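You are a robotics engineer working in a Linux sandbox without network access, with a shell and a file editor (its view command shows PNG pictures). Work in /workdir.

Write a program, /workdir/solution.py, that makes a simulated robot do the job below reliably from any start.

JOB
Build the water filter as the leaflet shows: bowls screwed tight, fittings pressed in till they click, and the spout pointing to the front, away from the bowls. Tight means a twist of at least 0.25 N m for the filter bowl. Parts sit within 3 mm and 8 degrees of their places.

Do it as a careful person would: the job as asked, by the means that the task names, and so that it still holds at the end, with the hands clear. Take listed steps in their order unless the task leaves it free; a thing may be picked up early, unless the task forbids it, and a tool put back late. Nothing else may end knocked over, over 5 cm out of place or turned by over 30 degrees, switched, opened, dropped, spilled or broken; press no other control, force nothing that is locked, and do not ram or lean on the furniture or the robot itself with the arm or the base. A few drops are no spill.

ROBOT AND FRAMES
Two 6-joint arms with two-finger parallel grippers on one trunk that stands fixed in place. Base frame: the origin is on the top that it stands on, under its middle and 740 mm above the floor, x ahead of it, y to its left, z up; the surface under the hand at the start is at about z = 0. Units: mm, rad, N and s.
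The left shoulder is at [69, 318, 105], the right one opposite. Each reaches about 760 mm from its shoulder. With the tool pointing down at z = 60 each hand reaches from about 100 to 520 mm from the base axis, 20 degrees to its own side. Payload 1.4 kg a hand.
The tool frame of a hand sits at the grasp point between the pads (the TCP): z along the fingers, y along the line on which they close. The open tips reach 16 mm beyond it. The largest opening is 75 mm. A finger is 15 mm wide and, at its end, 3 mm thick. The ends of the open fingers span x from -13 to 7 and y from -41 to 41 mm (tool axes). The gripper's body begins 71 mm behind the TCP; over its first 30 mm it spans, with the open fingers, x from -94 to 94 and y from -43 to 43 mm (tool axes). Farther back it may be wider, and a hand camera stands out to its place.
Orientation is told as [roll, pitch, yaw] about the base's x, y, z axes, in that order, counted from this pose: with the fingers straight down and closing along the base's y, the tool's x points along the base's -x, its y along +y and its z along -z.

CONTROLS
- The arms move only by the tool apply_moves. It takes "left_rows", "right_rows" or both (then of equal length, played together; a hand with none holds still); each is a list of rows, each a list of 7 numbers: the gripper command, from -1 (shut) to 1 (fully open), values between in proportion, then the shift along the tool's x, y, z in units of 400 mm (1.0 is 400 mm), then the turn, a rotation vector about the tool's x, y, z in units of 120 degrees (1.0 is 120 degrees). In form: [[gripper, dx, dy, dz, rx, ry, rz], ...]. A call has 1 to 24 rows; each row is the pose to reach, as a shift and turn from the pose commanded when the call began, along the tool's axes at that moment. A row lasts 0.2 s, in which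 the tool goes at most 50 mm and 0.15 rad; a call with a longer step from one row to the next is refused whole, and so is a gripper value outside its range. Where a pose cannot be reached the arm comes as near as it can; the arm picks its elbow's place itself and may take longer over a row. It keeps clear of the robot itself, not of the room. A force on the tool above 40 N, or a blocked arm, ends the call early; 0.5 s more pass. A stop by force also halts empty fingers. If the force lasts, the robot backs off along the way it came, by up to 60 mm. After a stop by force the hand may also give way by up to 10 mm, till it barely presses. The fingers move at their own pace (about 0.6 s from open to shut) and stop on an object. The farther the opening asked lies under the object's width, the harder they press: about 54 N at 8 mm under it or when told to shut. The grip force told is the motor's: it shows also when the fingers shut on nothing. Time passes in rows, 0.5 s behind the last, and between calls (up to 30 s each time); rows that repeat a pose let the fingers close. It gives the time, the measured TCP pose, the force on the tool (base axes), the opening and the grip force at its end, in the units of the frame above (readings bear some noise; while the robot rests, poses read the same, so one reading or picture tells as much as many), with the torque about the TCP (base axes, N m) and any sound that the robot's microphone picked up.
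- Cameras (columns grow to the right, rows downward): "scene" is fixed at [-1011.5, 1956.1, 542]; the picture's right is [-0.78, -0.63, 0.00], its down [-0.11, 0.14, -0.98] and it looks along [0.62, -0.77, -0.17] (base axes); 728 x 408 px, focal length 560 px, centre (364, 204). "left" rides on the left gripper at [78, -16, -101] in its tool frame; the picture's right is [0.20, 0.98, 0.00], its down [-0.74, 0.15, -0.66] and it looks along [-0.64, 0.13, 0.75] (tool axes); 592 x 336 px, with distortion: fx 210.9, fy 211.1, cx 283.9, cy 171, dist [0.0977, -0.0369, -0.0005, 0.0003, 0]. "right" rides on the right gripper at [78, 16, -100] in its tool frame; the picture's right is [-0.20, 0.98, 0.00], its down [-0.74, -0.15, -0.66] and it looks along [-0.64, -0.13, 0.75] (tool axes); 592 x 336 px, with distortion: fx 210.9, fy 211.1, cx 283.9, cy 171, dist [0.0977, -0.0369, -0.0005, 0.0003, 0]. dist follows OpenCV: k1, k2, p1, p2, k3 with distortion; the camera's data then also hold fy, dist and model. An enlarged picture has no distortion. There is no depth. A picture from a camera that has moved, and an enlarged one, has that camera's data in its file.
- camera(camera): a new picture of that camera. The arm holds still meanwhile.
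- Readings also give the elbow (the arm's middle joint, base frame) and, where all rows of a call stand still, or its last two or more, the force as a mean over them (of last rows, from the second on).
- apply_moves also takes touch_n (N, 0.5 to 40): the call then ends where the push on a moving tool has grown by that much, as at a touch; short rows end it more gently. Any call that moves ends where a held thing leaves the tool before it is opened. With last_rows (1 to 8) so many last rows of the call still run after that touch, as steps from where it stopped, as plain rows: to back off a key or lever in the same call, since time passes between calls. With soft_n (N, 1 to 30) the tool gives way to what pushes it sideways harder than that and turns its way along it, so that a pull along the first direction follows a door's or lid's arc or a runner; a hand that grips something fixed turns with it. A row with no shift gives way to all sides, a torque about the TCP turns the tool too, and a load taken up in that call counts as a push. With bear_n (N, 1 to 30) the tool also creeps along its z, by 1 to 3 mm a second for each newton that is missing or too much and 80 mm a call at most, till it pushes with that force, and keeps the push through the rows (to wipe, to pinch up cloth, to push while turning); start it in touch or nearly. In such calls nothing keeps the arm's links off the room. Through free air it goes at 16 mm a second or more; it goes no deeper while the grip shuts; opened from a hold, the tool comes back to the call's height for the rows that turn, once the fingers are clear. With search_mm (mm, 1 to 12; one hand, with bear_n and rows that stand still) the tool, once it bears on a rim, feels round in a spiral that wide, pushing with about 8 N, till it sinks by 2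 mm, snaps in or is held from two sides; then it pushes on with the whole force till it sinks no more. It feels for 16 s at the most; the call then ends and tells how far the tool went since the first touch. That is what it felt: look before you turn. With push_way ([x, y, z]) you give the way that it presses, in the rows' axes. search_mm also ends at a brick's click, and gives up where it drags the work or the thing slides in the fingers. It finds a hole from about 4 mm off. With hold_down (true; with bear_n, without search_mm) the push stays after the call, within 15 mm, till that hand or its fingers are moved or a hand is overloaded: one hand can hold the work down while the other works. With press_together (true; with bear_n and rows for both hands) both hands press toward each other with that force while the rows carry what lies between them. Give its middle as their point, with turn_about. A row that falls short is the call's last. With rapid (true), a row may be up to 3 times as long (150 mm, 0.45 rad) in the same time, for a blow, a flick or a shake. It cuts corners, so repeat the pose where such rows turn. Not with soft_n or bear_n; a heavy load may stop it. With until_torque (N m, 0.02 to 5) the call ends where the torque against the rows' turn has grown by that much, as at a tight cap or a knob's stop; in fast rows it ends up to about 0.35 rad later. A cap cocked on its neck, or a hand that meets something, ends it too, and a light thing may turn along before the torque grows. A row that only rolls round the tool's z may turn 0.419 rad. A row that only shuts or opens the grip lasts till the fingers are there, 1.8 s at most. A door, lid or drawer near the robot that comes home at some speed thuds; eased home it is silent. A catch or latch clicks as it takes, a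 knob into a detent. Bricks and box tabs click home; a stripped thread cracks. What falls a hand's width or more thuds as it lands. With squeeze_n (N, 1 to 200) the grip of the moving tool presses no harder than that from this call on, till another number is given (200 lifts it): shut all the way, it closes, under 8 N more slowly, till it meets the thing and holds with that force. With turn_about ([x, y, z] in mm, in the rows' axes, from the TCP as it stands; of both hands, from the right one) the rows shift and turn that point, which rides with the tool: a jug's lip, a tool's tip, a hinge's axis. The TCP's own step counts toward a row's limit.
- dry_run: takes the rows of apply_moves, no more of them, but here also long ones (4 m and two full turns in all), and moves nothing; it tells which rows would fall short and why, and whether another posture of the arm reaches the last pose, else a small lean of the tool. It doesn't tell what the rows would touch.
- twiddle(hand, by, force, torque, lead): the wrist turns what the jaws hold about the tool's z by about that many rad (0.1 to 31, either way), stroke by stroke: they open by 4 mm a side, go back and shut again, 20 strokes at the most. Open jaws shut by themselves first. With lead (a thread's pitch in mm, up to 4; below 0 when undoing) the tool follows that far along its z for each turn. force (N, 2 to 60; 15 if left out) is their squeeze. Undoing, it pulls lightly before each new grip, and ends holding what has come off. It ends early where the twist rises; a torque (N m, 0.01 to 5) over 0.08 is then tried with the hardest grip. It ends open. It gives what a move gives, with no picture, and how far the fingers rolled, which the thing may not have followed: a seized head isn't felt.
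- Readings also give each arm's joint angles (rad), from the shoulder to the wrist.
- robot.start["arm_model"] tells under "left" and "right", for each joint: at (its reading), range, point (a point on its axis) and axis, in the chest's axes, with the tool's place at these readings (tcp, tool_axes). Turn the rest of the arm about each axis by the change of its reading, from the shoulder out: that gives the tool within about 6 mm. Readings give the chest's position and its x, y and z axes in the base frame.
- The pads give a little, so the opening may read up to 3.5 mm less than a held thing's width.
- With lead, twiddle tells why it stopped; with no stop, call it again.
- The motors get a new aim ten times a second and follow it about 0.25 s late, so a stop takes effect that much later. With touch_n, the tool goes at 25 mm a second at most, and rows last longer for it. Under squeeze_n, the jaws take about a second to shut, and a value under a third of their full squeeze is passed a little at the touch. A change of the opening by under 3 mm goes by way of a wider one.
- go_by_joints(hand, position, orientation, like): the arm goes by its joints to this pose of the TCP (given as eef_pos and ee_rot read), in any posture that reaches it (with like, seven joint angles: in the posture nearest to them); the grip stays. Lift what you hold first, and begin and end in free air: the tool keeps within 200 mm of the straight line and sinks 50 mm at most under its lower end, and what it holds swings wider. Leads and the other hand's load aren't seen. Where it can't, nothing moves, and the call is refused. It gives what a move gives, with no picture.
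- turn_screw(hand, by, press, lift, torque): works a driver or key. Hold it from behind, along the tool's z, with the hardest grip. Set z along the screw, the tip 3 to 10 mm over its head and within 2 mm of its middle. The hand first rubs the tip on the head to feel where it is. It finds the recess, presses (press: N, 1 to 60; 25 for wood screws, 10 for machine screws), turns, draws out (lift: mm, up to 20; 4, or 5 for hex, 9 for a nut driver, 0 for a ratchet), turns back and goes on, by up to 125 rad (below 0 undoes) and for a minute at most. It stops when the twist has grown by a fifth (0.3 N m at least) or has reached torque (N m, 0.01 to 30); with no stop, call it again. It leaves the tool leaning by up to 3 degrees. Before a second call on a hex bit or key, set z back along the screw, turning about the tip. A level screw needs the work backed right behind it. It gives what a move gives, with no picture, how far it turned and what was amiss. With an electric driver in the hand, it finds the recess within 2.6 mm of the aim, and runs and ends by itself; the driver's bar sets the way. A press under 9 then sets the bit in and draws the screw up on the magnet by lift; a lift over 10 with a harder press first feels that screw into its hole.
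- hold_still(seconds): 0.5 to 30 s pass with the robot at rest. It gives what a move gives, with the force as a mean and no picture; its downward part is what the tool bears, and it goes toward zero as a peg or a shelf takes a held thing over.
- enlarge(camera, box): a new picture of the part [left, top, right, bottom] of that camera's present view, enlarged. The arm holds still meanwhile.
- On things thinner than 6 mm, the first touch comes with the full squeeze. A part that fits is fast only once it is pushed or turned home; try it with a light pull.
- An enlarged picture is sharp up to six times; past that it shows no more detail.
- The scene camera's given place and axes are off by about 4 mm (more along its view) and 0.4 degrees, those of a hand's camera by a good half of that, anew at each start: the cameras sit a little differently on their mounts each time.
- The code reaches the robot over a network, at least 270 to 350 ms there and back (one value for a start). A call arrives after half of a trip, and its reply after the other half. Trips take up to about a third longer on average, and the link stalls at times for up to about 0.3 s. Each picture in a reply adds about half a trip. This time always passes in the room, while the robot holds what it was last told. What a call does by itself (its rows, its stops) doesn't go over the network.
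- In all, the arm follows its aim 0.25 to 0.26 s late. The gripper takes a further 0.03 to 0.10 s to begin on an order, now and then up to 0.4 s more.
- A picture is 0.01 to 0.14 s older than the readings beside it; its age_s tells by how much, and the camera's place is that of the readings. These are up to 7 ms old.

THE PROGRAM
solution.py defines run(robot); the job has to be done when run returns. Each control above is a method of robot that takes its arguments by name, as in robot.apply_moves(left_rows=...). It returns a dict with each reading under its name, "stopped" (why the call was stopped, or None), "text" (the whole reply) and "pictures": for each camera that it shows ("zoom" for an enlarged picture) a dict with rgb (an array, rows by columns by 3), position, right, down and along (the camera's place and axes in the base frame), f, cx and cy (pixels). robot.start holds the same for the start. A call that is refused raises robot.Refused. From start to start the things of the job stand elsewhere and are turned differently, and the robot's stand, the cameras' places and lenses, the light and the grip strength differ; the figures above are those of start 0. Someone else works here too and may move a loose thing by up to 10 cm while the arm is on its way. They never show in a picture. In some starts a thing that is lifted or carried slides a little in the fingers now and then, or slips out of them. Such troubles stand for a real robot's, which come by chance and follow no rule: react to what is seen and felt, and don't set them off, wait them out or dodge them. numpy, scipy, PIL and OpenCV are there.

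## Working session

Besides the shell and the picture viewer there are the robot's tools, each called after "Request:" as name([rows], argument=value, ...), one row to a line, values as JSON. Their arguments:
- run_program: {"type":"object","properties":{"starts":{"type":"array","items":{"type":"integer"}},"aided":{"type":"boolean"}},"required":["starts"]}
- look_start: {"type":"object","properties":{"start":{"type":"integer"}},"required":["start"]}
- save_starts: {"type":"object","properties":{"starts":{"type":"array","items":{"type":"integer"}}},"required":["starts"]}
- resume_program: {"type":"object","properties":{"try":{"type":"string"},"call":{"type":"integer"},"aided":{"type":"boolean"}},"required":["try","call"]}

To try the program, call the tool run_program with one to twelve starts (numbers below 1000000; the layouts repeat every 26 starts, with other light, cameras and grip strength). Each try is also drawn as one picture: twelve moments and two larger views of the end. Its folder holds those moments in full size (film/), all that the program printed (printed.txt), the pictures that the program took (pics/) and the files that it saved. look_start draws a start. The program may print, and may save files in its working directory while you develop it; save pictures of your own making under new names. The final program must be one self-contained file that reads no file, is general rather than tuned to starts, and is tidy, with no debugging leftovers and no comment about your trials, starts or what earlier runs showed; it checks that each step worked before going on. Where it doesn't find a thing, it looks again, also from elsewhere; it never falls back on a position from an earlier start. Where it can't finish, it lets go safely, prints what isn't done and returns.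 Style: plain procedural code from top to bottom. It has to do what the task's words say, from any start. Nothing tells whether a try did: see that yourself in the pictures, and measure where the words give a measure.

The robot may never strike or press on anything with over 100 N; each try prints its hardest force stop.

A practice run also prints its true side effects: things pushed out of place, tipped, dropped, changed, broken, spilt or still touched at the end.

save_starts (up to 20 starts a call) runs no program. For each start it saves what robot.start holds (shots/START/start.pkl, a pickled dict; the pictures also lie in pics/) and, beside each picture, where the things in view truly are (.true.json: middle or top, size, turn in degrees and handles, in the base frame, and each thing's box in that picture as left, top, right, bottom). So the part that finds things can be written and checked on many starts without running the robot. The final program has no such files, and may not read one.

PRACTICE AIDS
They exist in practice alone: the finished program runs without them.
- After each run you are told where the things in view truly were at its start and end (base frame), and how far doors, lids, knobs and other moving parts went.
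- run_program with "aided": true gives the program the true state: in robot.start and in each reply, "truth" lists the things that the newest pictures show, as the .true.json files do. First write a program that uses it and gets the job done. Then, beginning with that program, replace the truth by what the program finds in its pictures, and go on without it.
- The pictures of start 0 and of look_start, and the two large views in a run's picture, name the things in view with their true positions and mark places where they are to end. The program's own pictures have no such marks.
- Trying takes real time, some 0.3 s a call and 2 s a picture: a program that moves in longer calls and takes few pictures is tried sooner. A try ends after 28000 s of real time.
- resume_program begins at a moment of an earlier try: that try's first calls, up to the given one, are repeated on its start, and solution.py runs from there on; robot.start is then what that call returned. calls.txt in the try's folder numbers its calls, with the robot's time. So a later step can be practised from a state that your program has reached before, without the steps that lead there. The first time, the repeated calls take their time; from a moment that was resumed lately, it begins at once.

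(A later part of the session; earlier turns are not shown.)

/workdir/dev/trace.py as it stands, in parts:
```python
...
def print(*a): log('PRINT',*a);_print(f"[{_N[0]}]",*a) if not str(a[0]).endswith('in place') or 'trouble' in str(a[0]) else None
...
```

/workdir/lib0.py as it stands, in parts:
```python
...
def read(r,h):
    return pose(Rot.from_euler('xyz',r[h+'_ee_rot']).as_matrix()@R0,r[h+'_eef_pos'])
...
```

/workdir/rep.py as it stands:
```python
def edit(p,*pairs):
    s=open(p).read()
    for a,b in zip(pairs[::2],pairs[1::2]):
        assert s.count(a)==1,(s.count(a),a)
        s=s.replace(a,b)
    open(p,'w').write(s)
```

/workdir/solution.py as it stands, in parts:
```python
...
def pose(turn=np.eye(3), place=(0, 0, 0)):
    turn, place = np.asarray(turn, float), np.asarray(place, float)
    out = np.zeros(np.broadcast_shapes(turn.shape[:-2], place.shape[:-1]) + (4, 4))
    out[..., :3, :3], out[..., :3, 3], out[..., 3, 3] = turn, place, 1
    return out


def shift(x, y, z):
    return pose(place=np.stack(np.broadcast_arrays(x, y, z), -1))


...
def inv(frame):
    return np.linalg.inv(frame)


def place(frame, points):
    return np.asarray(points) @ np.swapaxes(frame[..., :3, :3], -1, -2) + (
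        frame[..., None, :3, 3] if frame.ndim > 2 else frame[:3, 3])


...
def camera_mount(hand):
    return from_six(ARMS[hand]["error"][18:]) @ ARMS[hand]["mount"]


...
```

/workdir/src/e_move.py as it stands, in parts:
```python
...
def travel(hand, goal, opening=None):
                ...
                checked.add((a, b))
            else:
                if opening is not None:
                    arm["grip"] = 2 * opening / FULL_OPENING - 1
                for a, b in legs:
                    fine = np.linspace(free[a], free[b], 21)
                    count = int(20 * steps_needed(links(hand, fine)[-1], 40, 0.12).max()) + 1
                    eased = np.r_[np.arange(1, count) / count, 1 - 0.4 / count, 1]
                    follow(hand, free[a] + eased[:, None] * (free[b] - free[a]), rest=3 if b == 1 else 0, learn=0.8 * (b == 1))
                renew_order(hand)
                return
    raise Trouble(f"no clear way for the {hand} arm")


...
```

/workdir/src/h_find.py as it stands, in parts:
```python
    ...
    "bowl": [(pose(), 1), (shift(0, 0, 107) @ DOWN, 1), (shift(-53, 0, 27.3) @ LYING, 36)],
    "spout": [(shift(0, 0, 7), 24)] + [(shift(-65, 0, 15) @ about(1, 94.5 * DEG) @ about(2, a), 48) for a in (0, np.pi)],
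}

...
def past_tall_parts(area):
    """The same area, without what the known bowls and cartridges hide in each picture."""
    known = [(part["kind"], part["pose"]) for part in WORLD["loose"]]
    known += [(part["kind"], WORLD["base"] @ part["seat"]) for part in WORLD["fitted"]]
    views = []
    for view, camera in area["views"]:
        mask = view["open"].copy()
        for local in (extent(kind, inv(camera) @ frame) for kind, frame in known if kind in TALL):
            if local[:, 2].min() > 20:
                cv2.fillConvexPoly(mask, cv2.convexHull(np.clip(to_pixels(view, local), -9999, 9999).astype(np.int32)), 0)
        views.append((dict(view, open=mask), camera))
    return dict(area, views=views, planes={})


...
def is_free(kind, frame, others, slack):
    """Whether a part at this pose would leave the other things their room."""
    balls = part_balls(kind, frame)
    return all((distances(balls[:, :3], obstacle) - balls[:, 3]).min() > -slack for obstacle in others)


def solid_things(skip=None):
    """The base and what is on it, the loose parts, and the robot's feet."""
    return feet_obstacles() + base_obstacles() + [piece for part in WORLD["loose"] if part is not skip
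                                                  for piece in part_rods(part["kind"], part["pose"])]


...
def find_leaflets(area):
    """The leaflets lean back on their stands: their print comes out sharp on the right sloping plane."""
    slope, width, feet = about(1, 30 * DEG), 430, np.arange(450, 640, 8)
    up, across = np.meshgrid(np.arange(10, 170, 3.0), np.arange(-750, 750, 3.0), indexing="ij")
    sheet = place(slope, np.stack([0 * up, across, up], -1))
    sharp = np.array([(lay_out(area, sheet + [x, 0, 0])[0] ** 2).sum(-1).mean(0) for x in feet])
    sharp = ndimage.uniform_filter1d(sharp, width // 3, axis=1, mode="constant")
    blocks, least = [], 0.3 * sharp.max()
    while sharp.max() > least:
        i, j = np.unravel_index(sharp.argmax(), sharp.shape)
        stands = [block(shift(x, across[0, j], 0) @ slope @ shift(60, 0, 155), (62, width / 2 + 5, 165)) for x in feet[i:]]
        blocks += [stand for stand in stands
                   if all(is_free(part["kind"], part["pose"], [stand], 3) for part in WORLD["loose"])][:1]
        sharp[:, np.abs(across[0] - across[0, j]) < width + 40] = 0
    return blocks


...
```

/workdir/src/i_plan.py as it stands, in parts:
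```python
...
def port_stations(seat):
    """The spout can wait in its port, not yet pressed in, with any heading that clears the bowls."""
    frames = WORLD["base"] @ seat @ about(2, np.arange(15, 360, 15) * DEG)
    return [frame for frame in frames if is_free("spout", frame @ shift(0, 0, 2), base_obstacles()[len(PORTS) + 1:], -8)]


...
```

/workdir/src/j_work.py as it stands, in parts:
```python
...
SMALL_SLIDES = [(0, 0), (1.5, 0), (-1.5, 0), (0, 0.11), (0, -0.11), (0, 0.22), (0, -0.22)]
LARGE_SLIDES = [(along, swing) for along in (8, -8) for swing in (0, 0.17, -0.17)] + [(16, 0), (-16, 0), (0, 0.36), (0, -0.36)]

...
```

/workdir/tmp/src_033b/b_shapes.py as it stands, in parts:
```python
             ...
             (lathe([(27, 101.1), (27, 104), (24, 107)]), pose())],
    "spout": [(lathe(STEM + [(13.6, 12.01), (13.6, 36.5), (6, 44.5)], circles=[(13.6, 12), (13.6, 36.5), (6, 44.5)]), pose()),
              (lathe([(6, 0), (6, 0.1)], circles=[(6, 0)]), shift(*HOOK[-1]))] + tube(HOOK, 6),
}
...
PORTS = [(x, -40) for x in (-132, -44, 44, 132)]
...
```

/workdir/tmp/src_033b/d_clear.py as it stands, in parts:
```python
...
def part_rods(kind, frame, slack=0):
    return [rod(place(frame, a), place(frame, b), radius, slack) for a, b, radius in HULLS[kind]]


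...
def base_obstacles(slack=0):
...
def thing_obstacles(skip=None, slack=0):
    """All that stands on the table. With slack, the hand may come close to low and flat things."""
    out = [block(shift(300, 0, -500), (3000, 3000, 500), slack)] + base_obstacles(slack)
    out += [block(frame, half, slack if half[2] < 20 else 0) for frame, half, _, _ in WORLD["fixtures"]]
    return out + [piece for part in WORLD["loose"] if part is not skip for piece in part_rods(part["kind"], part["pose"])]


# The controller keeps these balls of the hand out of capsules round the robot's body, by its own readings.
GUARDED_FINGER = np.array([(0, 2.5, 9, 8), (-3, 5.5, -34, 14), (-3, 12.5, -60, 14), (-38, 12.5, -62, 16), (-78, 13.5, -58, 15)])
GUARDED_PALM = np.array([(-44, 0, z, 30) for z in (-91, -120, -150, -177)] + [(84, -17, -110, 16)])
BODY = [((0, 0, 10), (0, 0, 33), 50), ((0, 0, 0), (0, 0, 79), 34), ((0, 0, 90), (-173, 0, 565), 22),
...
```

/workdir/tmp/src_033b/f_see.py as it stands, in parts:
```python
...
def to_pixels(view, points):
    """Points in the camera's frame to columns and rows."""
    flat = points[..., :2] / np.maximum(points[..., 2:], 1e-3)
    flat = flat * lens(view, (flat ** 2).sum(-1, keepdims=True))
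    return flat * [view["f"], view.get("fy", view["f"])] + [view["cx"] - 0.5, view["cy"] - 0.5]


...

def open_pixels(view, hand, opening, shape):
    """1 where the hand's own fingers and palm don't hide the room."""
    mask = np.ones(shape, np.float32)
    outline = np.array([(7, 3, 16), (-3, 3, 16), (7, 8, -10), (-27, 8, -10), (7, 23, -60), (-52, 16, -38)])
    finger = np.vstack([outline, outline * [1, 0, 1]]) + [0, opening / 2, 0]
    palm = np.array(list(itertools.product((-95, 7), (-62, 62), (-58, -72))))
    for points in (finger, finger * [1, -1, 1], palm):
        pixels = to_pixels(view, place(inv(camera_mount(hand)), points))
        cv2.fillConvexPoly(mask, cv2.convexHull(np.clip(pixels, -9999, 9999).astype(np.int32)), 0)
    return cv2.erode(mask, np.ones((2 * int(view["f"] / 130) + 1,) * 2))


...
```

```bash
cd /workdir; python3 - <<'E'
from rep import edit
edit('src/b_shapes.py','''(13.6, 36.5), (6, 44.5)], circles=[(13.6, 12), (13.6, 36.5), (6, 44.5)]), pose()),''','''(13.6, 36.5), (6, 44.5)],
                     circles=[(13.6, 12), (13.6, 36.5), (6, 44.5)]), pose()),''')
edit('src/d_clear.py','''if part is not skip for piece in part_rods(part["kind"], part["pose"])]''','''if part is not skip
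                  for piece in part_rods(part["kind"], part["pose"])]''',
'''(-3, 12.5, -60, 14), (-38, 12.5, -62, 16), (-78''','''(-3, 12.5, -60, 14), (-38, 12.5, -62, 16),
                           (-78''')
edit('src/e_move.py','''(free[b] - free[a]), rest=3 if b == 1 else 0, learn=0.8 * (b == 1))''','''(free[b] - free[a]),
                           rest=3 if b == 1 else 0, learn=0.8 * (b == 1))''')
edit('src/h_find.py','''    "spout": [(shift(0, 0, 7), 24)] + [(shift''','''    "spout": [(shift(0, 0, 7), 24)]
    + [(shift''',
'''                cv2.fillConvexPoly(mask, cv2.convexHull(np.clip(to_pixels(view, local), -9999, 9999).astype(np.int32)), 0)''',
'''                blank_out(mask, to_pixels(view, local))''',
'''(62, width / 2 + 5, 165)) for x in feet[i:]]''','''(62, width / 2 + 5, 165))
                  for x in feet[i:]]''')
edit('src/f_see.py','''def open_pixels(view, hand, opening, shape):''','''def blank_out(mask, pixels):
    cv2.fillConvexPoly(mask, cv2.convexHull(np.clip(pixels, -9999, 9999).astype(np.int32)), 0)


def open_pixels(view, hand, opening, shape):''',
'''        pixels = to_pixels(view, place(inv(camera_mount(hand)), points))
        cv2.fillConvexPoly(mask, cv2.convexHull(np.clip(pixels, -9999, 9999).astype(np.int32)), 0)
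''','''        blank_out(mask, to_pixels(view, place(inv(camera_mount(hand)), points)))
''')
edit('src/i_plan.py','''    return [frame for frame in frames if is_free("spout", frame @ shift(0, 0, 2), base_obstacles()[len(PORTS) + 1:], -8)]''',
'''    behind_ports = base_obstacles()[len(PORTS) + 1:]
    return [frame for frame in frames if is_free("spout", frame @ shift(0, 0, 2), behind_ports, -8)]''')
edit('src/j_work.py','''LARGE_SLIDES = [(along, swing) for along in (8, -8) for swing in (0, 0.17, -0.17)] + [(16, 0), (-16, 0), (0, 0.36), (0, -0.36)]''',
'''LARGE_SLIDES = [*itertools.product((8, -8), (0, 0.17, -0.17)), (16, 0), (-16, 0), (0, 0.36), (0, -0.36)]''')
s=open('src/i_plan.py').read().rstrip('\n')+'\n';open('src/i_plan.py','w').write(s)
E
./build.sh; python3 - <<'E'
import re
s=open('/workdir/solution.py').read()
print(len(s.splitlines()),max(map(len,s.splitlines())),re.findall(r'\n{4,}',s),re.findall(r'[^\n]\n\n?# -----.*',s))
E
python3 t26.py 033_start68; python3 t23.py 033_start63; cp -r src tmp/src_037; ./build.sh dev/trace.py
```

```text
2084 120 [] []
033_start63 11s ni0.74l12 kn0.82l19 kn0.56l42 ri0.66l12 ri0.57r35 ri0.05l25->(225,45,0) ri0.27r12 ca0.82l19 ca0.81l19 ca0.81l27 bo0.58l50 bo0.35r50 bo0.53r42 sp0.59r27
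Traceback (most recent call last):
  File "/workdir/t26.py", line 13, in <module>
    take_stock(vs);o=[]
    ~~~~~~~~~~^^^^
  File "/workdir/src/h_find.py", line 308, in take_stock
    find_parts(area, WORLD["clutter"] is not None)
    ~~~~~~~~~~^^^^^^^^^^^^^^^^^^^^^^^^^^^^^^^^^^^^
  File "/workdir/src/h_find.py", line 299, in find_parts
    frame = sure_match(area, kind, matches[kind, colour])
  File "/workdir/src/h_find.py", line 215, in sure_match
    views = look_around(spot, 50, 2)
  File "/workdir/src/g_survey.py", line 195, in look_around
    travel(hand, pool[best])
    ~~~~~~^^^^^^^^^^^^^^^^^^
  File "/workdir/src/e_move.py", line 194, in travel
    follow(hand, free[a] + eased[:, None] * (free[b] - free[a]),
    ~~~~~~^^^^^^^^^^^^^^^^^^^^^^^^^^^^^^^^^^^^^^^^^^^^^^^^^^^^^^
           rest=3 if b == 1 else 0, learn=0.8 * (b == 1))
           ^^^^^^^^^^^^^^^^^^^^^^^^^^^^^^^^^^^^^^^^^^^^^^
  File "/workdir/src/e_move.py", line 83, in follow
    reason = send(hand, orders, rest, **options)
  File "/workdir/src/e_move.py", line 42, in send
    reply = WORLD["robot"].apply_moves(**{f"{hand}_rows": rows}, **options)
            ~~~~~^^^^^^^^^
KeyError: 'robot'
```

Request:
run_program(starts=[81,82,87,89,90,92,94,103,80,100,79])

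```text
start 81: the program ran to its end; ended at 1699 s after 702 calls; force stops 0; side effects: none; picture: runs/037_start81/film.png
truly, at the start (base frame, mm): filter base middle [322.0, 99.0, 36.0], turned -86.0 degrees; seal ring middle [188.0, 314.0, 23.0], turned 89.0 degrees; sediment cartridge middle [269.0, 365.0, 43.0], turned 176.0 degrees; seal ring middle [187.0, 228.0, 23.0], turned 89.0 degrees; carbon cartridge middle [438.0, 262.0, 43.0], turned -13.0 degrees; seal ring middle [186.0, 142.0, 23.0], turned 89.0 degrees; ceramic cartridge middle [93.0, 122.0, 43.0], turned -114.0 degrees; filter bowl middle [290.0, -128.0, 54.0], turned -91.0 degrees; filter bowl middle [365.0, -160.0, 54.0], turned 74.0 degrees; filter bowl middle [441.0, -73.0, 54.0], turned 95.0 degrees; hose nipple middle [118.0, 51.0, 23.0], turned 18.0 degrees; blue knob middle [125.0, 4.0, 17.0], turned -149.0 degrees; red knob middle [34.0, 160.0, 17.0], turned 97.0 degrees; spout middle [178.0, -142.0, 11.0], turned 16.0 degrees; glass peg middle [403.0, -260.0, 60.0], turned 90.0 degrees; corner post middle [360.0, -260.0, 50.0], turned 90.0 degrees
truly, at the end (base frame, mm): filter base middle [322.0, 99.0, 36.0], turned -86.0 degrees; seal ring middle [349.0, 14.0, 37.0], turned -7.0 degrees; sediment cartridge middle [338.0, 188.0, 95.0], turned 139.0 degrees; seal ring middle [344.0, 101.0, 37.0], turned 62.0 degrees; carbon cartridge middle [343.0, 101.0, 95.0], turned -43.0 degrees; seal ring middle [338.0, 189.0, 36.0], turned 103.0 degrees; ceramic cartridge middle [350.0, 13.0, 95.0], turned 131.0 degrees; filter bowl middle [338.0, 188.0, 92.0], turned -58.0 degrees; filter bowl middle [349.0, 13.0, 92.0], turned 140.0 degrees; filter bowl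 middle [344.0, 101.0, 92.0], turned 141.0 degrees; hose nipple middle [274.0, 229.0, 59.0], turned 111.0 degrees; blue knob middle [279.0, 141.0, 53.0], turned -136.0 degrees; red knob middle [285.0, 53.0, 53.0], turned 71.0 degrees; spout middle [268.0, -36.0, 102.0], turned -86.0 degrees; long rail middle [217.0, -560.0, 7.0], turned -90.0 degrees; drip tray middle [361.0, -560.0, 11.0], turned -90.0 degrees
[641] trouble: the left arm ended short of its goal: left hand out of reach, approached as far as the arm can: row 5 (row 5: the arm would meet the robot's body; short by 4.0 mm and 0.0 rad)
[702] the water filter is built

start 82: the program ran to its end; ended at 1555 s after 687 calls; force stops 0; side effects: none; picture: runs/037_start82/film.png
truly, at the start (base frame, mm): filter base middle [382.0, 57.0, 36.0], turned 91.0 degrees; seal ring middle [213.0, 298.0, 23.0], turned 91.0 degrees; sediment cartridge middle [484.0, 317.0, 43.0], turned -90.0 degrees; carbon cartridge middle [328.0, 329.0, 43.0], turned -29.0 degrees; seal ring middle [217.0, 126.0, 23.0], turned 91.0 degrees; ceramic cartridge middle [425.0, 306.0, 43.0], turned -108.0 degrees; filter bowl middle [257.0, -192.0, 54.0], turned 87.0 degrees; filter bowl middle [360.0, -169.0, 54.0], turned 83.0 degrees; filter bowl middle [442.0, -162.0, 54.0], turned 87.0 degrees; blue knob middle [131.0, 109.0, 17.0], turned -31.0 degrees; red knob middle [267.0, -19.0, 17.0], turned 117.0 degrees; spout middle [180.0, -130.0, 73.0], turned 12.0 degrees; glass peg middle [404.0, -259.0, 60.0], turned 93.0 degrees; corner post middle [360.0, -260.0, 50.0], turned 90.0 degrees; glass peg middle [448.0, -260.0, 60.0], turned 90.0 degrees; corner post middle [316.0, -260.0, 50.0],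 turned 90.0 degrees
truly, at the end (base frame, mm): filter base middle [382.0, 57.0, 36.0], turned 91.0 degrees; sediment cartridge middle [361.0, -31.0, 95.0], turned -161.0 degrees; seal ring middle [358.0, 145.0, 36.0], turned 52.0 degrees; carbon cartridge middle [360.0, 57.0, 95.0], turned -132.0 degrees; seal ring middle [360.0, -30.0, 36.0], turned 31.0 degrees; ceramic cartridge middle [359.0, 145.0, 95.0], turned 165.0 degrees; filter bowl middle [361.0, -31.0, 92.0], turned 19.0 degrees; filter bowl middle [360.0, 57.0, 92.0], turned 35.0 degrees; filter bowl middle [359.0, 145.0, 92.0], turned 89.0 degrees; blue knob middle [422.0, 14.0, 53.0], turned -21.0 degrees; red knob middle [421.0, 102.0, 53.0], turned 127.0 degrees; spout middle [443.0, 190.0, 102.0], turned 91.0 degrees; orange t-shirt middle [255.0, 695.0, 22.0], its own corners (two of the hem, then the upper outer ends) [[288.0, 715.0, 6.0], [307.0, 704.0, 2.0], [235.0, 748.0, 3.0], [326.0, 647.0, 1.0]], the middle of its top edge [212.0, 678.0, 5.0], 25% lying open; long rail middle [169.0, -560.0, 7.0], turned -90.0 degrees; drip tray middle [361.0, -560.0, 11.0], turned -90.0 degrees; plate hoop middle [266.0, -808.0, 47.0], turned 0.0 degrees
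[118] trouble: the nipple doesn't sit right
[687] the water filter is built

start 87: the program ran to its end; ended at 2269 s after 909 calls; force stops 0; side effects: none; picture: runs/037_start87/film.png
truly, at the start (base frame, mm): filter base middle [369.0, 101.0, 36.0], turned -93.0 degrees; seal ring middle [225.0, 278.0, 23.0], turned 88.0 degrees; sediment cartridge middle [554.0, 342.0, 43.0], turned 90.0 degrees; seal ring middle [222.0, 192.0, 23.0], turned 88.0 degrees; carbon cartridge middle [426.0, 303.0, 43.0], turned 159.0 degrees; seal ring middle [219.0, 106.0, 23.0], turned 88.0 degrees; ceramic cartridge middle [324.0, 300.0, 43.0], turned 168.0 degrees; filter bowl middle [292.0, -193.0, 54.0], turned 91.0 degrees; filter bowl middle [370.0, -139.0, 54.0], turned -90.0 degrees; filter bowl middle [457.0, -172.0, 54.0], turned -22.0 degrees; red knob middle [65.0, -112.0, 17.0], turned -92.0 degrees; spout middle [229.0, -178.0, 11.0], turned 69.0 degrees; corner post middle [410.0, -260.0, 50.0], turned 90.0 degrees; glass peg middle [454.0, -260.0, 60.0], turned 90.0 degrees; corner post middle [366.0, -260.0, 50.0], turned 90.0 degrees; corner post middle [322.0, -260.0, 50.0], turned 90.0 degrees
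truly, at the end (base frame, mm): filter base middle [370.0, 101.0, 36.0], turned -94.0 degrees; seal ring middle [397.0, 187.0, 37.0], turned 33.0 degrees; sediment cartridge middle [397.0, 187.0, 95.0], turned 30.0 degrees; seal ring middle [386.0, 11.0, 36.0], turned 33.0 degrees; carbon cartridge middle [391.0, 99.0, 95.0], turned 98.0 degrees; seal ring middle [391.0, 100.0, 37.0], turned 25.0 degrees; ceramic cartridge middle [385.0, 12.0, 95.0], turned 103.0 degrees; filter bowl middle [397.0, 187.0, 92.0], turned 90.0 degrees; filter bowl middle [392.0, 99.0, 92.0], turned -24.0 degrees; filter bowl middle [386.0, 12.0, 92.0], turned 18.0 degrees; hose nipple middle [338.0, 235.0, 59.0], turned -33.0 degrees; blue knob middle [333.0, 147.0, 53.0], turned 27.0 degrees; red knob middle [327.0, 60.0, 53.0], turned 45.0 degrees; spout middle [299.0, -27.0, 102.0], turned -93.0 degrees; long rail middle [267.0, -560.0, 7.0], turned -90.0 degrees; long rail middle [219.0, -560.0, 7.0], turned -90.0 degrees
[371] trouble: no white cartridge was found
[736] trouble: the bowl isn't where it was seen
[909] the water filter is built

start 89: the program ran to its end; ended at 1624 s after 677 calls; force stops 0; side effects: none; picture: runs/037_start89/film.png
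truly, at the start (base frame, mm): filter base middle [358.0, 68.0, 36.0], turned -90.0 degrees; sediment cartridge middle [400.0, 288.0, 43.0], turned 68.0 degrees; seal ring middle [153.0, 214.0, 23.0], turned 90.0 degrees; carbon cartridge middle [486.0, 330.0, 43.0], turned -121.0 degrees; seal ring middle [153.0, 128.0, 23.0], turned 90.0 degrees; ceramic cartridge middle [320.0, 284.0, 43.0], turned 166.0 degrees; filter bowl middle [324.0, -192.0, 54.0], turned 102.0 degrees; filter bowl middle [424.0, -172.0, 54.0], turned -161.0 degrees; hose nipple middle [259.0, -2.0, 23.0], turned 138.0 degrees; blue knob middle [182.0, 53.0, 17.0], turned 110.0 degrees; red knob middle [87.0, -6.0, 17.0], turned -97.0 degrees; spout middle [168.0, -165.0, 73.0], turned 3.0 degrees; glass peg middle [404.0, -260.0, 60.0], turned 92.0 degrees; corner post middle [360.0, -260.0, 50.0], turned 90.0 degrees; glass peg middle [448.0, -260.0, 60.0], turned 90.0 degrees; corner post middle [316.0, -260.0, 50.0], turned 90.0 degrees
truly, at the end (base frame, mm): filter base middle [358.0, 68.0, 36.0], turned -91.0 degrees; seal ring middle [378.0, -21.0, 36.0], turned -142.0 degrees; sediment cartridge middle [380.0, 155.0, 95.0], turned 95.0 degrees; seal ring middle [379.0, 67.0, 37.0], turned 1.0 degrees; carbon cartridge middle [379.0, 68.0, 95.0], turned 166.0 degrees; seal ring middle [381.0, 155.0, 36.0], turned 138.0 degrees; ceramic cartridge middle [378.0, -20.0, 95.0], turned 131.0 degrees; filter bowl middle [379.0, -20.0, 92.0], turned 21.0 degrees; filter bowl middle [380.0, 68.0, 92.0], turned 154.0 degrees; filter bowl middle [380.0, 156.0, 92.0], turned -120.0 degrees; hose nipple middle [319.0, 200.0, 59.0], turned -153.0 degrees; blue knob middle [318.0, 112.0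, 53.0], turned -142.0 degrees; red knob middle [317.0, 24.0, 53.0], turned 61.0 degrees; spout middle [294.0, -63.0, 102.0], turned -91.0 degrees; long rail middle [217.0, -560.0, 7.0], turned -90.0 degrees; drip tray middle [361.0, -560.0, 11.0], turned -90.0 degrees
[677] the water filter is built

start 90: the program ran to its end; ended at 1737 s after 749 calls; force stops 0; side effects: none; picture: runs/037_start90/film.png
truly, at the start (base frame, mm): filter base middle [397.0, 166.0, 36.0], turned -98.0 degrees; seal ring middle [247.0, 336.0, 23.0], turned 90.0 degrees; sediment cartridge middle [554.0, 393.0, 43.0], turned -53.0 degrees; seal ring middle [247.0, 250.0, 23.0], turned 90.0 degrees; carbon cartridge middle [409.0, 379.0, 43.0], turned -4.0 degrees; seal ring middle [247.0, 164.0, 23.0], turned 90.0 degrees; ceramic cartridge middle [344.0, 396.0, 43.0], turned 171.0 degrees; filter bowl middle [321.0, -128.0, 54.0], turned 118.0 degrees; filter bowl middle [405.0, -114.0, 54.0], turned 80.0 degrees; filter bowl middle [494.0, -121.0, 54.0], turned -173.0 degrees; hose nipple middle [256.0, -144.0, 23.0], turned -97.0 degrees; blue knob middle [158.0, 249.0, 17.0], turned 38.0 degrees; red knob middle [155.0, 195.0, 17.0], turned 169.0 degrees; spout middle [160.0, -85.0, 11.0], turned 0.0 degrees; corner post middle [410.0, -210.0, 50.0], turned 90.0 degrees; short rail middle [396.0, -313.0, 7.0], turned 0.0 degrees
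truly, at the end (base frame, mm): filter base middle [396.0, 164.0, 36.0], turned -98.0 degrees; seal ring middle [405.0, 74.0, 37.0], turned 81.0 degrees; sediment cartridge middle [430.0, 247.0, 95.0], turned -40.0 degrees; seal ring middle [431.0, 247.0, 37.0], turned 92.0 degrees; carbon cartridge middle [418.0, 161.0, 95.0], turned -35.0 degrees; seal ring middle [418.0, 161.0, 36.0], turned 101.0 degrees; ceramic cartridge middle [406.0, 74.0, 95.0], turned 99.0 degrees; filter bowl middle [418.0, 161.0, 92.0], turned -138.0 degrees; filter bowl middle [430.0, 248.0, 92.0], turned 143.0 degrees; filter bowl middle [405.0, 74.0, 92.0], turned -139.0 degrees; hose nipple middle [375.0, 300.0, 59.0], turned -86.0 degrees; blue knob middle [363.0, 213.0, 53.0], turned -1.0 degrees; red knob middle [350.0, 126.0, 53.0], turned 69.0 degrees; spout middle [316.0, 42.0, 102.0], turned -99.0 degrees; long rail middle [267.0, -510.0, 7.0], turned -90.0 degrees; plate hoop middle [316.0, -758.0, 47.0], turned 0.0 degrees
[146] trouble: the right arm ended short of its goal: stopped in row 5 (right hand): the arm was blocked; the commanded pose is now the measured one
[749] the water filter is built

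start 92: the program ran to its end; ended at 1987 s after 833 calls; force stops 0; side effects: wf holder was pushed out of place; picture: runs/037_start92/film.png
truly, at the start (base frame, mm): filter base middle [452.0, 207.0, 36.0], turned -94.0 degrees; seal ring middle [240.0, 448.0, 23.0], turned 92.0 degrees; sediment cartridge middle [349.0, 489.0, 43.0], turned -133.0 degrees; seal ring middle [243.0, 362.0, 23.0], turned 92.0 degrees; carbon cartridge middle [423.0, 408.0, 43.0], turned -132.0 degrees; seal ring middle [245.0, 276.0, 23.0], turned 92.0 degrees; ceramic cartridge middle [552.0, 486.0, 43.0], turned 56.0 degrees; filter bowl middle [334.0, -36.0, 54.0], turned 91.0 degrees; filter bowl middle [408.0, -28.0, 54.0], turned 97.0 degrees; filter bowl middle [490.0, -22.0, 54.0], turned 79.0 degrees; blue knob middle [159.0, 96.0, 17.0], turned 40.0 degrees; red knob middle [158.0, 433.0, 17.0], turned 118.0 degrees; spout middle [240.0, 33.0, 73.0], turned -3.0 degrees; short rail middle [396.0, -213.0, 7.0], turned 0.0 degrees; drip tray middle [411.0, -410.0, 11.0], turned -90.0 degrees; short rail middle [396.0, -166.0, 7.0], turned 0.0 degrees
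truly, at the end (base frame, mm): filter base middle [339.0, 175.0, 36.0], turned -132.0 degrees; seal ring middle [413.0, 227.0, 37.0], turned 9.0 degrees; sediment cartridge middle [413.0, 225.0, 95.0], turned 96.0 degrees; seal ring middle [296.0, 95.0, 37.0], turned 50.0 degrees; carbon cartridge middle [355.0, 160.0, 95.0], turned 90.0 degrees; seal ring middle [354.0, 161.0, 36.0], turned 40.0 degrees; ceramic cartridge middle [297.0, 95.0, 95.0], turned -53.0 degrees; filter bowl middle [413.0, 226.0, 92.0], turned 51.0 degrees; filter bowl middle [355.0, 160.0, 92.0], turned 45.0 degrees; filter bowl middle [296.0, 95.0, 92.0], turned -37.0 degrees; hose nipple middle [396.0, 300.0, 59.0], turned 152.0 degrees; blue knob middle [338.0, 235.0, 53.0], turned -73.0 degrees; red knob middle [279.0, 169.0, 53.0], turned 47.0 degrees; spout middle [204.0, 118.0, 102.0], turned -132.0 degrees; plate hoop middle [316.0, -658.0, 47.0], turned 0.0 degrees; plate hoop middle [352.0, -658.0, 47.0], turned 0.0 degrees
[586] trouble: a pose is out of the right arm's reach
[588] trouble: the right arm ended short of its goal: it lags far behind
[589] trouble: no clear way for the right arm
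[590] trouble: no clear way for the right arm
[590] trouble: no clear way for the right arm
[590] trouble: no clear way for the right arm
[590] trouble: no clear way for the right arm
[590] trouble: no clear way for the right arm
[590] trouble: no clear way for the right arm
[590] trouble: no clear way for the right arm
[590] trouble: no clear way for the right arm
[591] trouble: the right arm ended short of its goal: stopped in row 9 (right hand): the arm was blocked; the commanded pose is now the measured one
[593] trouble: the right arm ended short of its goal: it lags far behind
[622] trouble: the base isn't where it was seen
[633] trouble: the filter base wasn't found
[761] trouble: the spout isn't where it was seen
[833] the water filter is built

start 94: the program ran to its end; ended at 1828 s after 787 calls; force stops 0; side effects: none; picture: runs/037_start94/film.png
truly, at the start (base frame, mm): filter base middle [430.0, 102.0, 36.0], turned -98.0 degrees; seal ring middle [188.0, 315.0, 23.0], turned 97.0 degrees; sediment cartridge middle [317.0, 385.0, 43.0], turned -148.0 degrees; seal ring middle [199.0, 230.0, 23.0], turned 97.0 degrees; carbon cartridge middle [516.0, 372.0, 43.0], turned 97.0 degrees; seal ring middle [210.0, 145.0, 23.0], turned 97.0 degrees; ceramic cartridge middle [309.0, 284.0, 43.0], turned 42.0 degrees; filter bowl middle [328.0, -125.0, 54.0], turned 87.0 degrees; filter bowl middle [408.0, -105.0, 54.0], turned 90.0 degrees; filter bowl middle [495.0, -105.0, 54.0], turned 90.0 degrees; hose nipple middle [448.0, -159.0, 23.0], turned -98.0 degrees; blue knob middle [160.0, 68.0, 17.0], turned 34.0 degrees; red knob middle [307.0, 110.0, 17.0], turned 14.0 degrees; spout middle [208.0, -136.0, 73.0], turned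 -13.0 degrees; corner post middle [410.0, -210.0, 50.0], turned 90.0 degrees; short rail middle [396.0, -313.0, 7.0], turned 0.0 degrees
truly, at the end (base frame, mm): filter base middle [430.0, 101.0, 36.0], turned -98.0 degrees; seal ring middle [439.0, 11.0, 36.0], turned 28.0 degrees; sediment cartridge middle [463.0, 185.0, 95.0], turned -166.0 degrees; seal ring middle [452.0, 98.0, 37.0], turned 59.0 degrees; carbon cartridge middle [451.0, 98.0, 95.0], turned 33.0 degrees; seal ring middle [463.0, 186.0, 37.0], turned -131.0 degrees; ceramic cartridge middle [440.0, 11.0, 95.0], turned 44.0 degrees; filter bowl middle [452.0, 98.0, 92.0], turned -178.0 degrees; filter bowl middle [464.0, 186.0, 92.0], turned -176.0 degrees; filter bowl middle [440.0, 11.0, 92.0], turned 173.0 degrees; hose nipple middle [409.0, 238.0, 59.0], turned -37.0 degrees; blue knob middle [397.0, 151.0, 53.0], turned 116.0 degrees; red knob middle [384.0, 63.0, 53.0], turned -168.0 degrees; spout middle [350.0, -20.0, 102.0], turned -98.0 degrees; plate hoop middle [316.0, -758.0, 47.0], turned 0.0 degrees; plate hoop middle [352.0, -758.0, 47.0], turned 0.0 degrees
[171] trouble: the knob isn't where it was seen
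[228] trouble: the left arm ended short of its goal: stopped in row 5 (left hand): the arm was blocked; the commanded pose is now the measured one
[256] trouble: the left arm ended short of its goal: stopped in row 5 (left hand): the arm was blocked; the commanded pose is now the measured one
[298] trouble: the knob hasn't clicked
[787] the water filter is built

start 103: the program ran to its end; ended at 1583 s after 662 calls; force stops 0; side effects: none; picture: runs/037_start103/film.png
truly, at the start (base frame, mm): filter base middle [357.0, 317.0, 36.0], turned -90.0 degrees; seal ring middle [230.0, 536.0, 23.0], turned 92.0 degrees; sediment cartridge middle [408.0, 532.0, 43.0], turned 140.0 degrees; seal ring middle [233.0, 450.0, 23.0], turned 92.0 degrees; carbon cartridge middle [341.0, 550.0, 43.0], turned -113.0 degrees; seal ring middle [236.0, 364.0, 23.0], turned 92.0 degrees; ceramic cartridge middle [483.0, 539.0, 43.0], turned 30.0 degrees; filter bowl middle [321.0, 95.0, 54.0], turned 90.0 degrees; filter bowl middle [416.0, 108.0, 54.0], turned 85.0 degrees; filter bowl middle [540.0, 75.0, 54.0], turned 73.0 degrees; hose nipple middle [123.0, 416.0, 23.0], turned -56.0 degrees; blue knob middle [145.0, 303.0, 17.0], turned 171.0 degrees; red knob middle [380.0, 37.0, 17.0], turned -77.0 degrees; spout middle [253.0, 92.0, 73.0], turned -1.0 degrees; drip tray middle [411.0, -310.0, 11.0], turned -90.0 degrees; long rail middle [267.0, -310.0, 7.0], turned -90.0 degrees
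truly, at the end (base frame, mm): filter base middle [352.0, 320.0, 36.0], turned -93.0 degrees; seal ring middle [378.0, 407.0, 37.0], turned 79.0 degrees; sediment cartridge middle [378.0, 407.0, 95.0], turned -172.0 degrees; seal ring middle [369.0, 231.0, 36.0], turned 68.0 degrees; carbon cartridge middle [373.0, 319.0, 95.0], turned -152.0 degrees; seal ring middle [373.0, 319.0, 36.0], turned 130.0 degrees; ceramic cartridge middle [369.0, 232.0, 95.0], turned -54.0 degrees; filter bowl middle [374.0, 319.0, 92.0], turned 77.0 degrees; filter bowl middle [379.0, 407.0, 92.0], turned 36.0 degrees; filter bowl middle [370.0, 231.0, 92.0], turned 50.0 degrees; hose nipple middle [319.0, 454.0, 59.0], turned -120.0 degrees; blue knob middle [314.0, 366.0, 53.0], turned 22.0 degrees; red knob middle [310.0, 278.0, 53.0], turned 60.0 degrees; spout middle [284.0, 184.0, 102.0], turned -73.0 degrees; ring board middle [233.0, 450.0, 12.0], turned -88.0 degrees; long rail middle [267.0, -310.0, 7.0], turned -90.0 degrees
[662] the water filter is built

start 80: the program ran to its end; ended at 1799 s after 779 calls; force stops 0; side effects: none; picture: runs/037_start80/film.png
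truly, at the start (base frame, mm): filter base middle [443.0, 110.0, 36.0], turned 98.0 degrees; seal ring middle [209.0, 309.0, 23.0], turned 87.0 degrees; sediment cartridge middle [366.0, 309.0, 43.0], turned 78.0 degrees; seal ring middle [205.0, 223.0, 23.0], turned 87.0 degrees; carbon cartridge middle [497.0, 323.0, 43.0], turned -154.0 degrees; seal ring middle [200.0, 137.0, 23.0], turned 87.0 degrees; ceramic cartridge middle [299.0, 335.0, 43.0], turned -64.0 degrees; filter bowl middle [332.0, -155.0, 54.0], turned 101.0 degrees; filter bowl middle [418.0, -105.0, 54.0], turned 80.0 degrees; filter bowl middle [501.0, -165.0, 54.0], turned 102.0 degrees; hose nipple middle [311.0, 13.0, 23.0], turned -78.0 degrees; blue knob middle [162.0, 60.0, 17.0], turned -62.0 degrees; red knob middle [136.0, -145.0, 17.0], turned -171.0 degrees; spout middle [254.0, -143.0, 73.0], turned 6.0 degrees; corner post middle [410.0, -260.0, 50.0], turned 90.0 degrees; glass peg middle [454.0, -260.0, 60.0], turned 90.0 degrees
truly, at the end (base frame, mm): filter base middle [442.0, 110.0, 36.0], turned 98.0 degrees; seal ring middle [407.0, 194.0, 37.0], turned 34.0 degrees; sediment cartridge middle [433.0, 19.0, 95.0], turned 64.0 degrees; seal ring middle [420.0, 107.0, 37.0], turned 67.0 degrees; carbon cartridge middle [421.0, 106.0, 95.0], turned 120.0 degrees; seal ring middle [433.0, 20.0, 36.0], turned 45.0 degrees; ceramic cartridge middle [407.0, 193.0, 95.0], turned -127.0 degrees; filter bowl middle [408.0, 194.0, 92.0], turned 171.0 degrees; filter bowl middle [433.0, 19.0, 92.0], turned 130.0 degrees; filter bowl middle [421.0, 107.0, 92.0], turned -103.0 degrees; hose nipple middle [501.0, -15.0, 59.0], turned -57.0 degrees; blue knob middle [488.0,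 72.0, 53.0], turned -63.0 degrees; red knob middle [476.0, 159.0, 53.0], turned -71.0 degrees; spout middle [485.0, 249.0, 102.0], turned 97.0 degrees; long rail middle [267.0, -560.0, 7.0], turned -90.0 degrees; orange t-shirt middle [305.0, 695.0, 22.0], its own corners (two of the hem, then the upper outer ends) [[338.0, 715.0, 6.0], [357.0, 704.0, 2.0], [285.0, 748.0, 3.0], [376.0, 647.0, 1.0]], the middle of its top edge [262.0, 678.0, 5.0], 25% lying open
[351] trouble: the base isn't where it was seen
[363] trouble: the filter base wasn't found
[372] trouble: the filter base wasn't found
[409] trouble: the base isn't where it was seen
[423] trouble: the base isn't where it was seen
[779] the water filter is built

start 100: the program ran to its end; ended at 1569 s after 671 calls; force stops 0; side effects: none; picture: runs/037_start100/film.png
truly, at the start (base frame, mm): filter base middle [423.0, 143.0, 36.0], turned 90.0 degrees; seal ring middle [231.0, 294.0, 23.0], turned 89.0 degrees; sediment cartridge middle [390.0, 345.0, 43.0], turned -30.0 degrees; seal ring middle [230.0, 208.0, 23.0], turned 89.0 degrees; carbon cartridge middle [526.0, 334.0, 43.0], turned 148.0 degrees; ceramic cartridge middle [305.0, 300.0, 43.0], turned -111.0 degrees; filter bowl middle [329.0, -152.0, 54.0], turned 87.0 degrees; filter bowl middle [369.0, -74.0, 54.0], turned 90.0 degrees; filter bowl middle [470.0, -114.0, 54.0], turned 117.0 degrees; hose nipple middle [298.0, 154.0, 23.0], turned 154.0 degrees; blue knob middle [308.0, 43.0, 17.0], turned -48.0 degrees; red knob middle [201.0, -172.0, 17.0], turned 3.0 degrees; spout middle [249.0, -127.0, 73.0], turned 4.0 degrees; corner post middle [410.0, -260.0, 50.0], turned 90.0 degrees; glass peg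 middle [454.0, -260.0, 60.0], turned 90.0 degrees; corner post middle [366.0, -260.0, 50.0], turned 90.0 degrees
truly, at the end (base frame, mm): filter base middle [422.0, 144.0, 36.0], turned 90.0 degrees; seal ring middle [400.0, 232.0, 36.0], turned 79.0 degrees; sediment cartridge middle [399.0, 56.0, 95.0], turned -10.0 degrees; carbon cartridge middle [399.0, 144.0, 95.0], turned 109.0 degrees; seal ring middle [399.0, 143.0, 36.0], turned 68.0 degrees; ceramic cartridge middle [400.0, 232.0, 95.0], turned -145.0 degrees; filter bowl middle [399.0, 56.0, 92.0], turned 119.0 degrees; filter bowl middle [400.0, 144.0, 92.0], turned 71.0 degrees; filter bowl middle [400.0, 232.0, 92.0], turned 128.0 degrees; blue knob middle [462.0, 99.0, 53.0], turned -68.0 degrees; red knob middle [462.0, 187.0, 53.0], turned -83.0 degrees; spout middle [484.0, 275.0, 102.0], turned 89.0 degrees; orange t-shirt middle [305.0, 695.0, 22.0], its own corners (two of the hem, then the upper outer ends) [[338.0, 715.0, 6.0], [357.0, 704.0, 2.0], [285.0, 748.0, 3.0], [376.0, 647.0, 1.0]], the middle of its top edge [262.0, 678.0, 5.0], 25% lying open; long rail middle [267.0, -560.0, 7.0], turned -90.0 degrees; long rail middle [219.0, -560.0, 7.0], turned -90.0 degrees; drip tray middle [411.0, -560.0, 11.0], turned -90.0 degrees
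[135] trouble: the knob isn't where it was seen
[671] the water filter is built

start 79: the program ran to its end; ended at 1547 s after 688 calls; force stops 0; side effects: none; picture: runs/037_start79/film.png
truly, at the start (base frame, mm): filter base middle [450.0, 97.0, 36.0], turned -84.0 degrees; seal ring middle [208.0, 310.0, 23.0], turned 96.0 degrees; sediment cartridge middle [425.0, 373.0, 43.0], turned 42.0 degrees; seal ring middle [218.0, 224.0, 23.0], turned 96.0 degrees; carbon cartridge middle [330.0, 285.0, 43.0], turned -50.0 degrees; seal ring middle [227.0, 139.0, 23.0], turned 96.0 degrees; ceramic cartridge middle [558.0, 303.0, 43.0], turned 84.0 degrees; filter bowl middle [306.0, -191.0, 54.0], turned 71.0 degrees; filter bowl middle [406.0, -180.0, 54.0], turned 107.0 degrees; filter bowl middle [490.0, -134.0, 54.0], turned 76.0 degrees; hose nipple middle [184.0, -25.0, 23.0], turned 154.0 degrees; blue knob middle [134.0, -100.0, 17.0], turned 115.0 degrees; red knob middle [309.0, 16.0, 17.0], turned 68.0 degrees; spout middle [238.0, -130.0, 73.0], turned 0.0 degrees; corner post middle [410.0, -260.0, 50.0], turned 90.0 degrees; glass peg middle [454.0, -260.0, 60.0], turned 90.0 degrees
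truly, at the end (base frame, mm): filter base middle [450.0, 98.0, 36.0], turned -84.0 degrees; seal ring middle [480.0, 13.0, 37.0], turned 21.0 degrees; sediment cartridge middle [462.0, 187.0, 95.0], turned 68.0 degrees; seal ring middle [471.0, 100.0, 37.0], turned 62.0 degrees; carbon cartridge middle [471.0, 99.0, 95.0], turned -120.0 degrees; seal ring middle [461.0, 187.0, 37.0], turned 83.0 degrees; ceramic cartridge middle [480.0, 12.0, 95.0], turned 31.0 degrees; filter bowl middle [481.0, 12.0, 92.0], turned 39.0 degrees; filter bowl middle [462.0, 187.0, 92.0], turned 125.0 degrees; filter bowl middle [471.0, 100.0, 92.0], turned 135.0 degrees; hose nipple middle [396.0, 225.0, 59.0], turned -80.0 degrees; blue knob middle [405.0, 137.0, 53.0], turned -160.0 degrees; red knob middle [414.0, 50.0, 53.0], turned 16.0 degrees; spout middle [402.0, -40.0, 102.0], turned -84.0 degrees; long rail middle [267.0, -560.0, 7.0], turned -90.0 degrees; long rail middle [219.0, -560.0, 7.0], turned -90.0 degrees
[688] the water filter is built
```

```bash
cd /workdir; for r in runs/037_*; do echo "$r snaps $(grep -c 'heard: snap' $r/trace.txt) pops $(grep -c 'heard:.*pop' $r/trace.txt) $(grep '^END' $r/trace.txt)"; done
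```

```text
runs/037_start100 snaps 4 pops 0 END t= 1568.7 cpu 122 02:01:52
runs/037_start103 snaps 4 pops 0 END t= 1582.8 cpu 157 02:00:55
runs/037_start79 snaps 4 pops 0 END t= 1546.5 cpu 100 02:01:22
runs/037_start80 snaps 4 pops 0 END t= 1798.9 cpu 152 02:10:33
runs/037_start81 snaps 4 pops 0 END t= 1699.1 cpu 139 02:05:05
runs/037_start82 snaps 4 pops 0 END t= 1555.1 cpu 120 02:02:16
runs/037_start87 snaps 4 pops 0 END t= 2268.5 cpu 231 02:17:59
runs/037_start89 snaps 4 pops 0 END t= 1623.9 cpu 121 02:03:21
runs/037_start90 snaps 4 pops 0 END t= 1737.0 cpu 146 02:08:24
runs/037_start92 snaps 4 pops 0 END t= 1986.4 cpu 216 02:15:27
runs/037_start94 snaps 4 pops 0 END t= 1827.6 cpu 149 02:07:42
```

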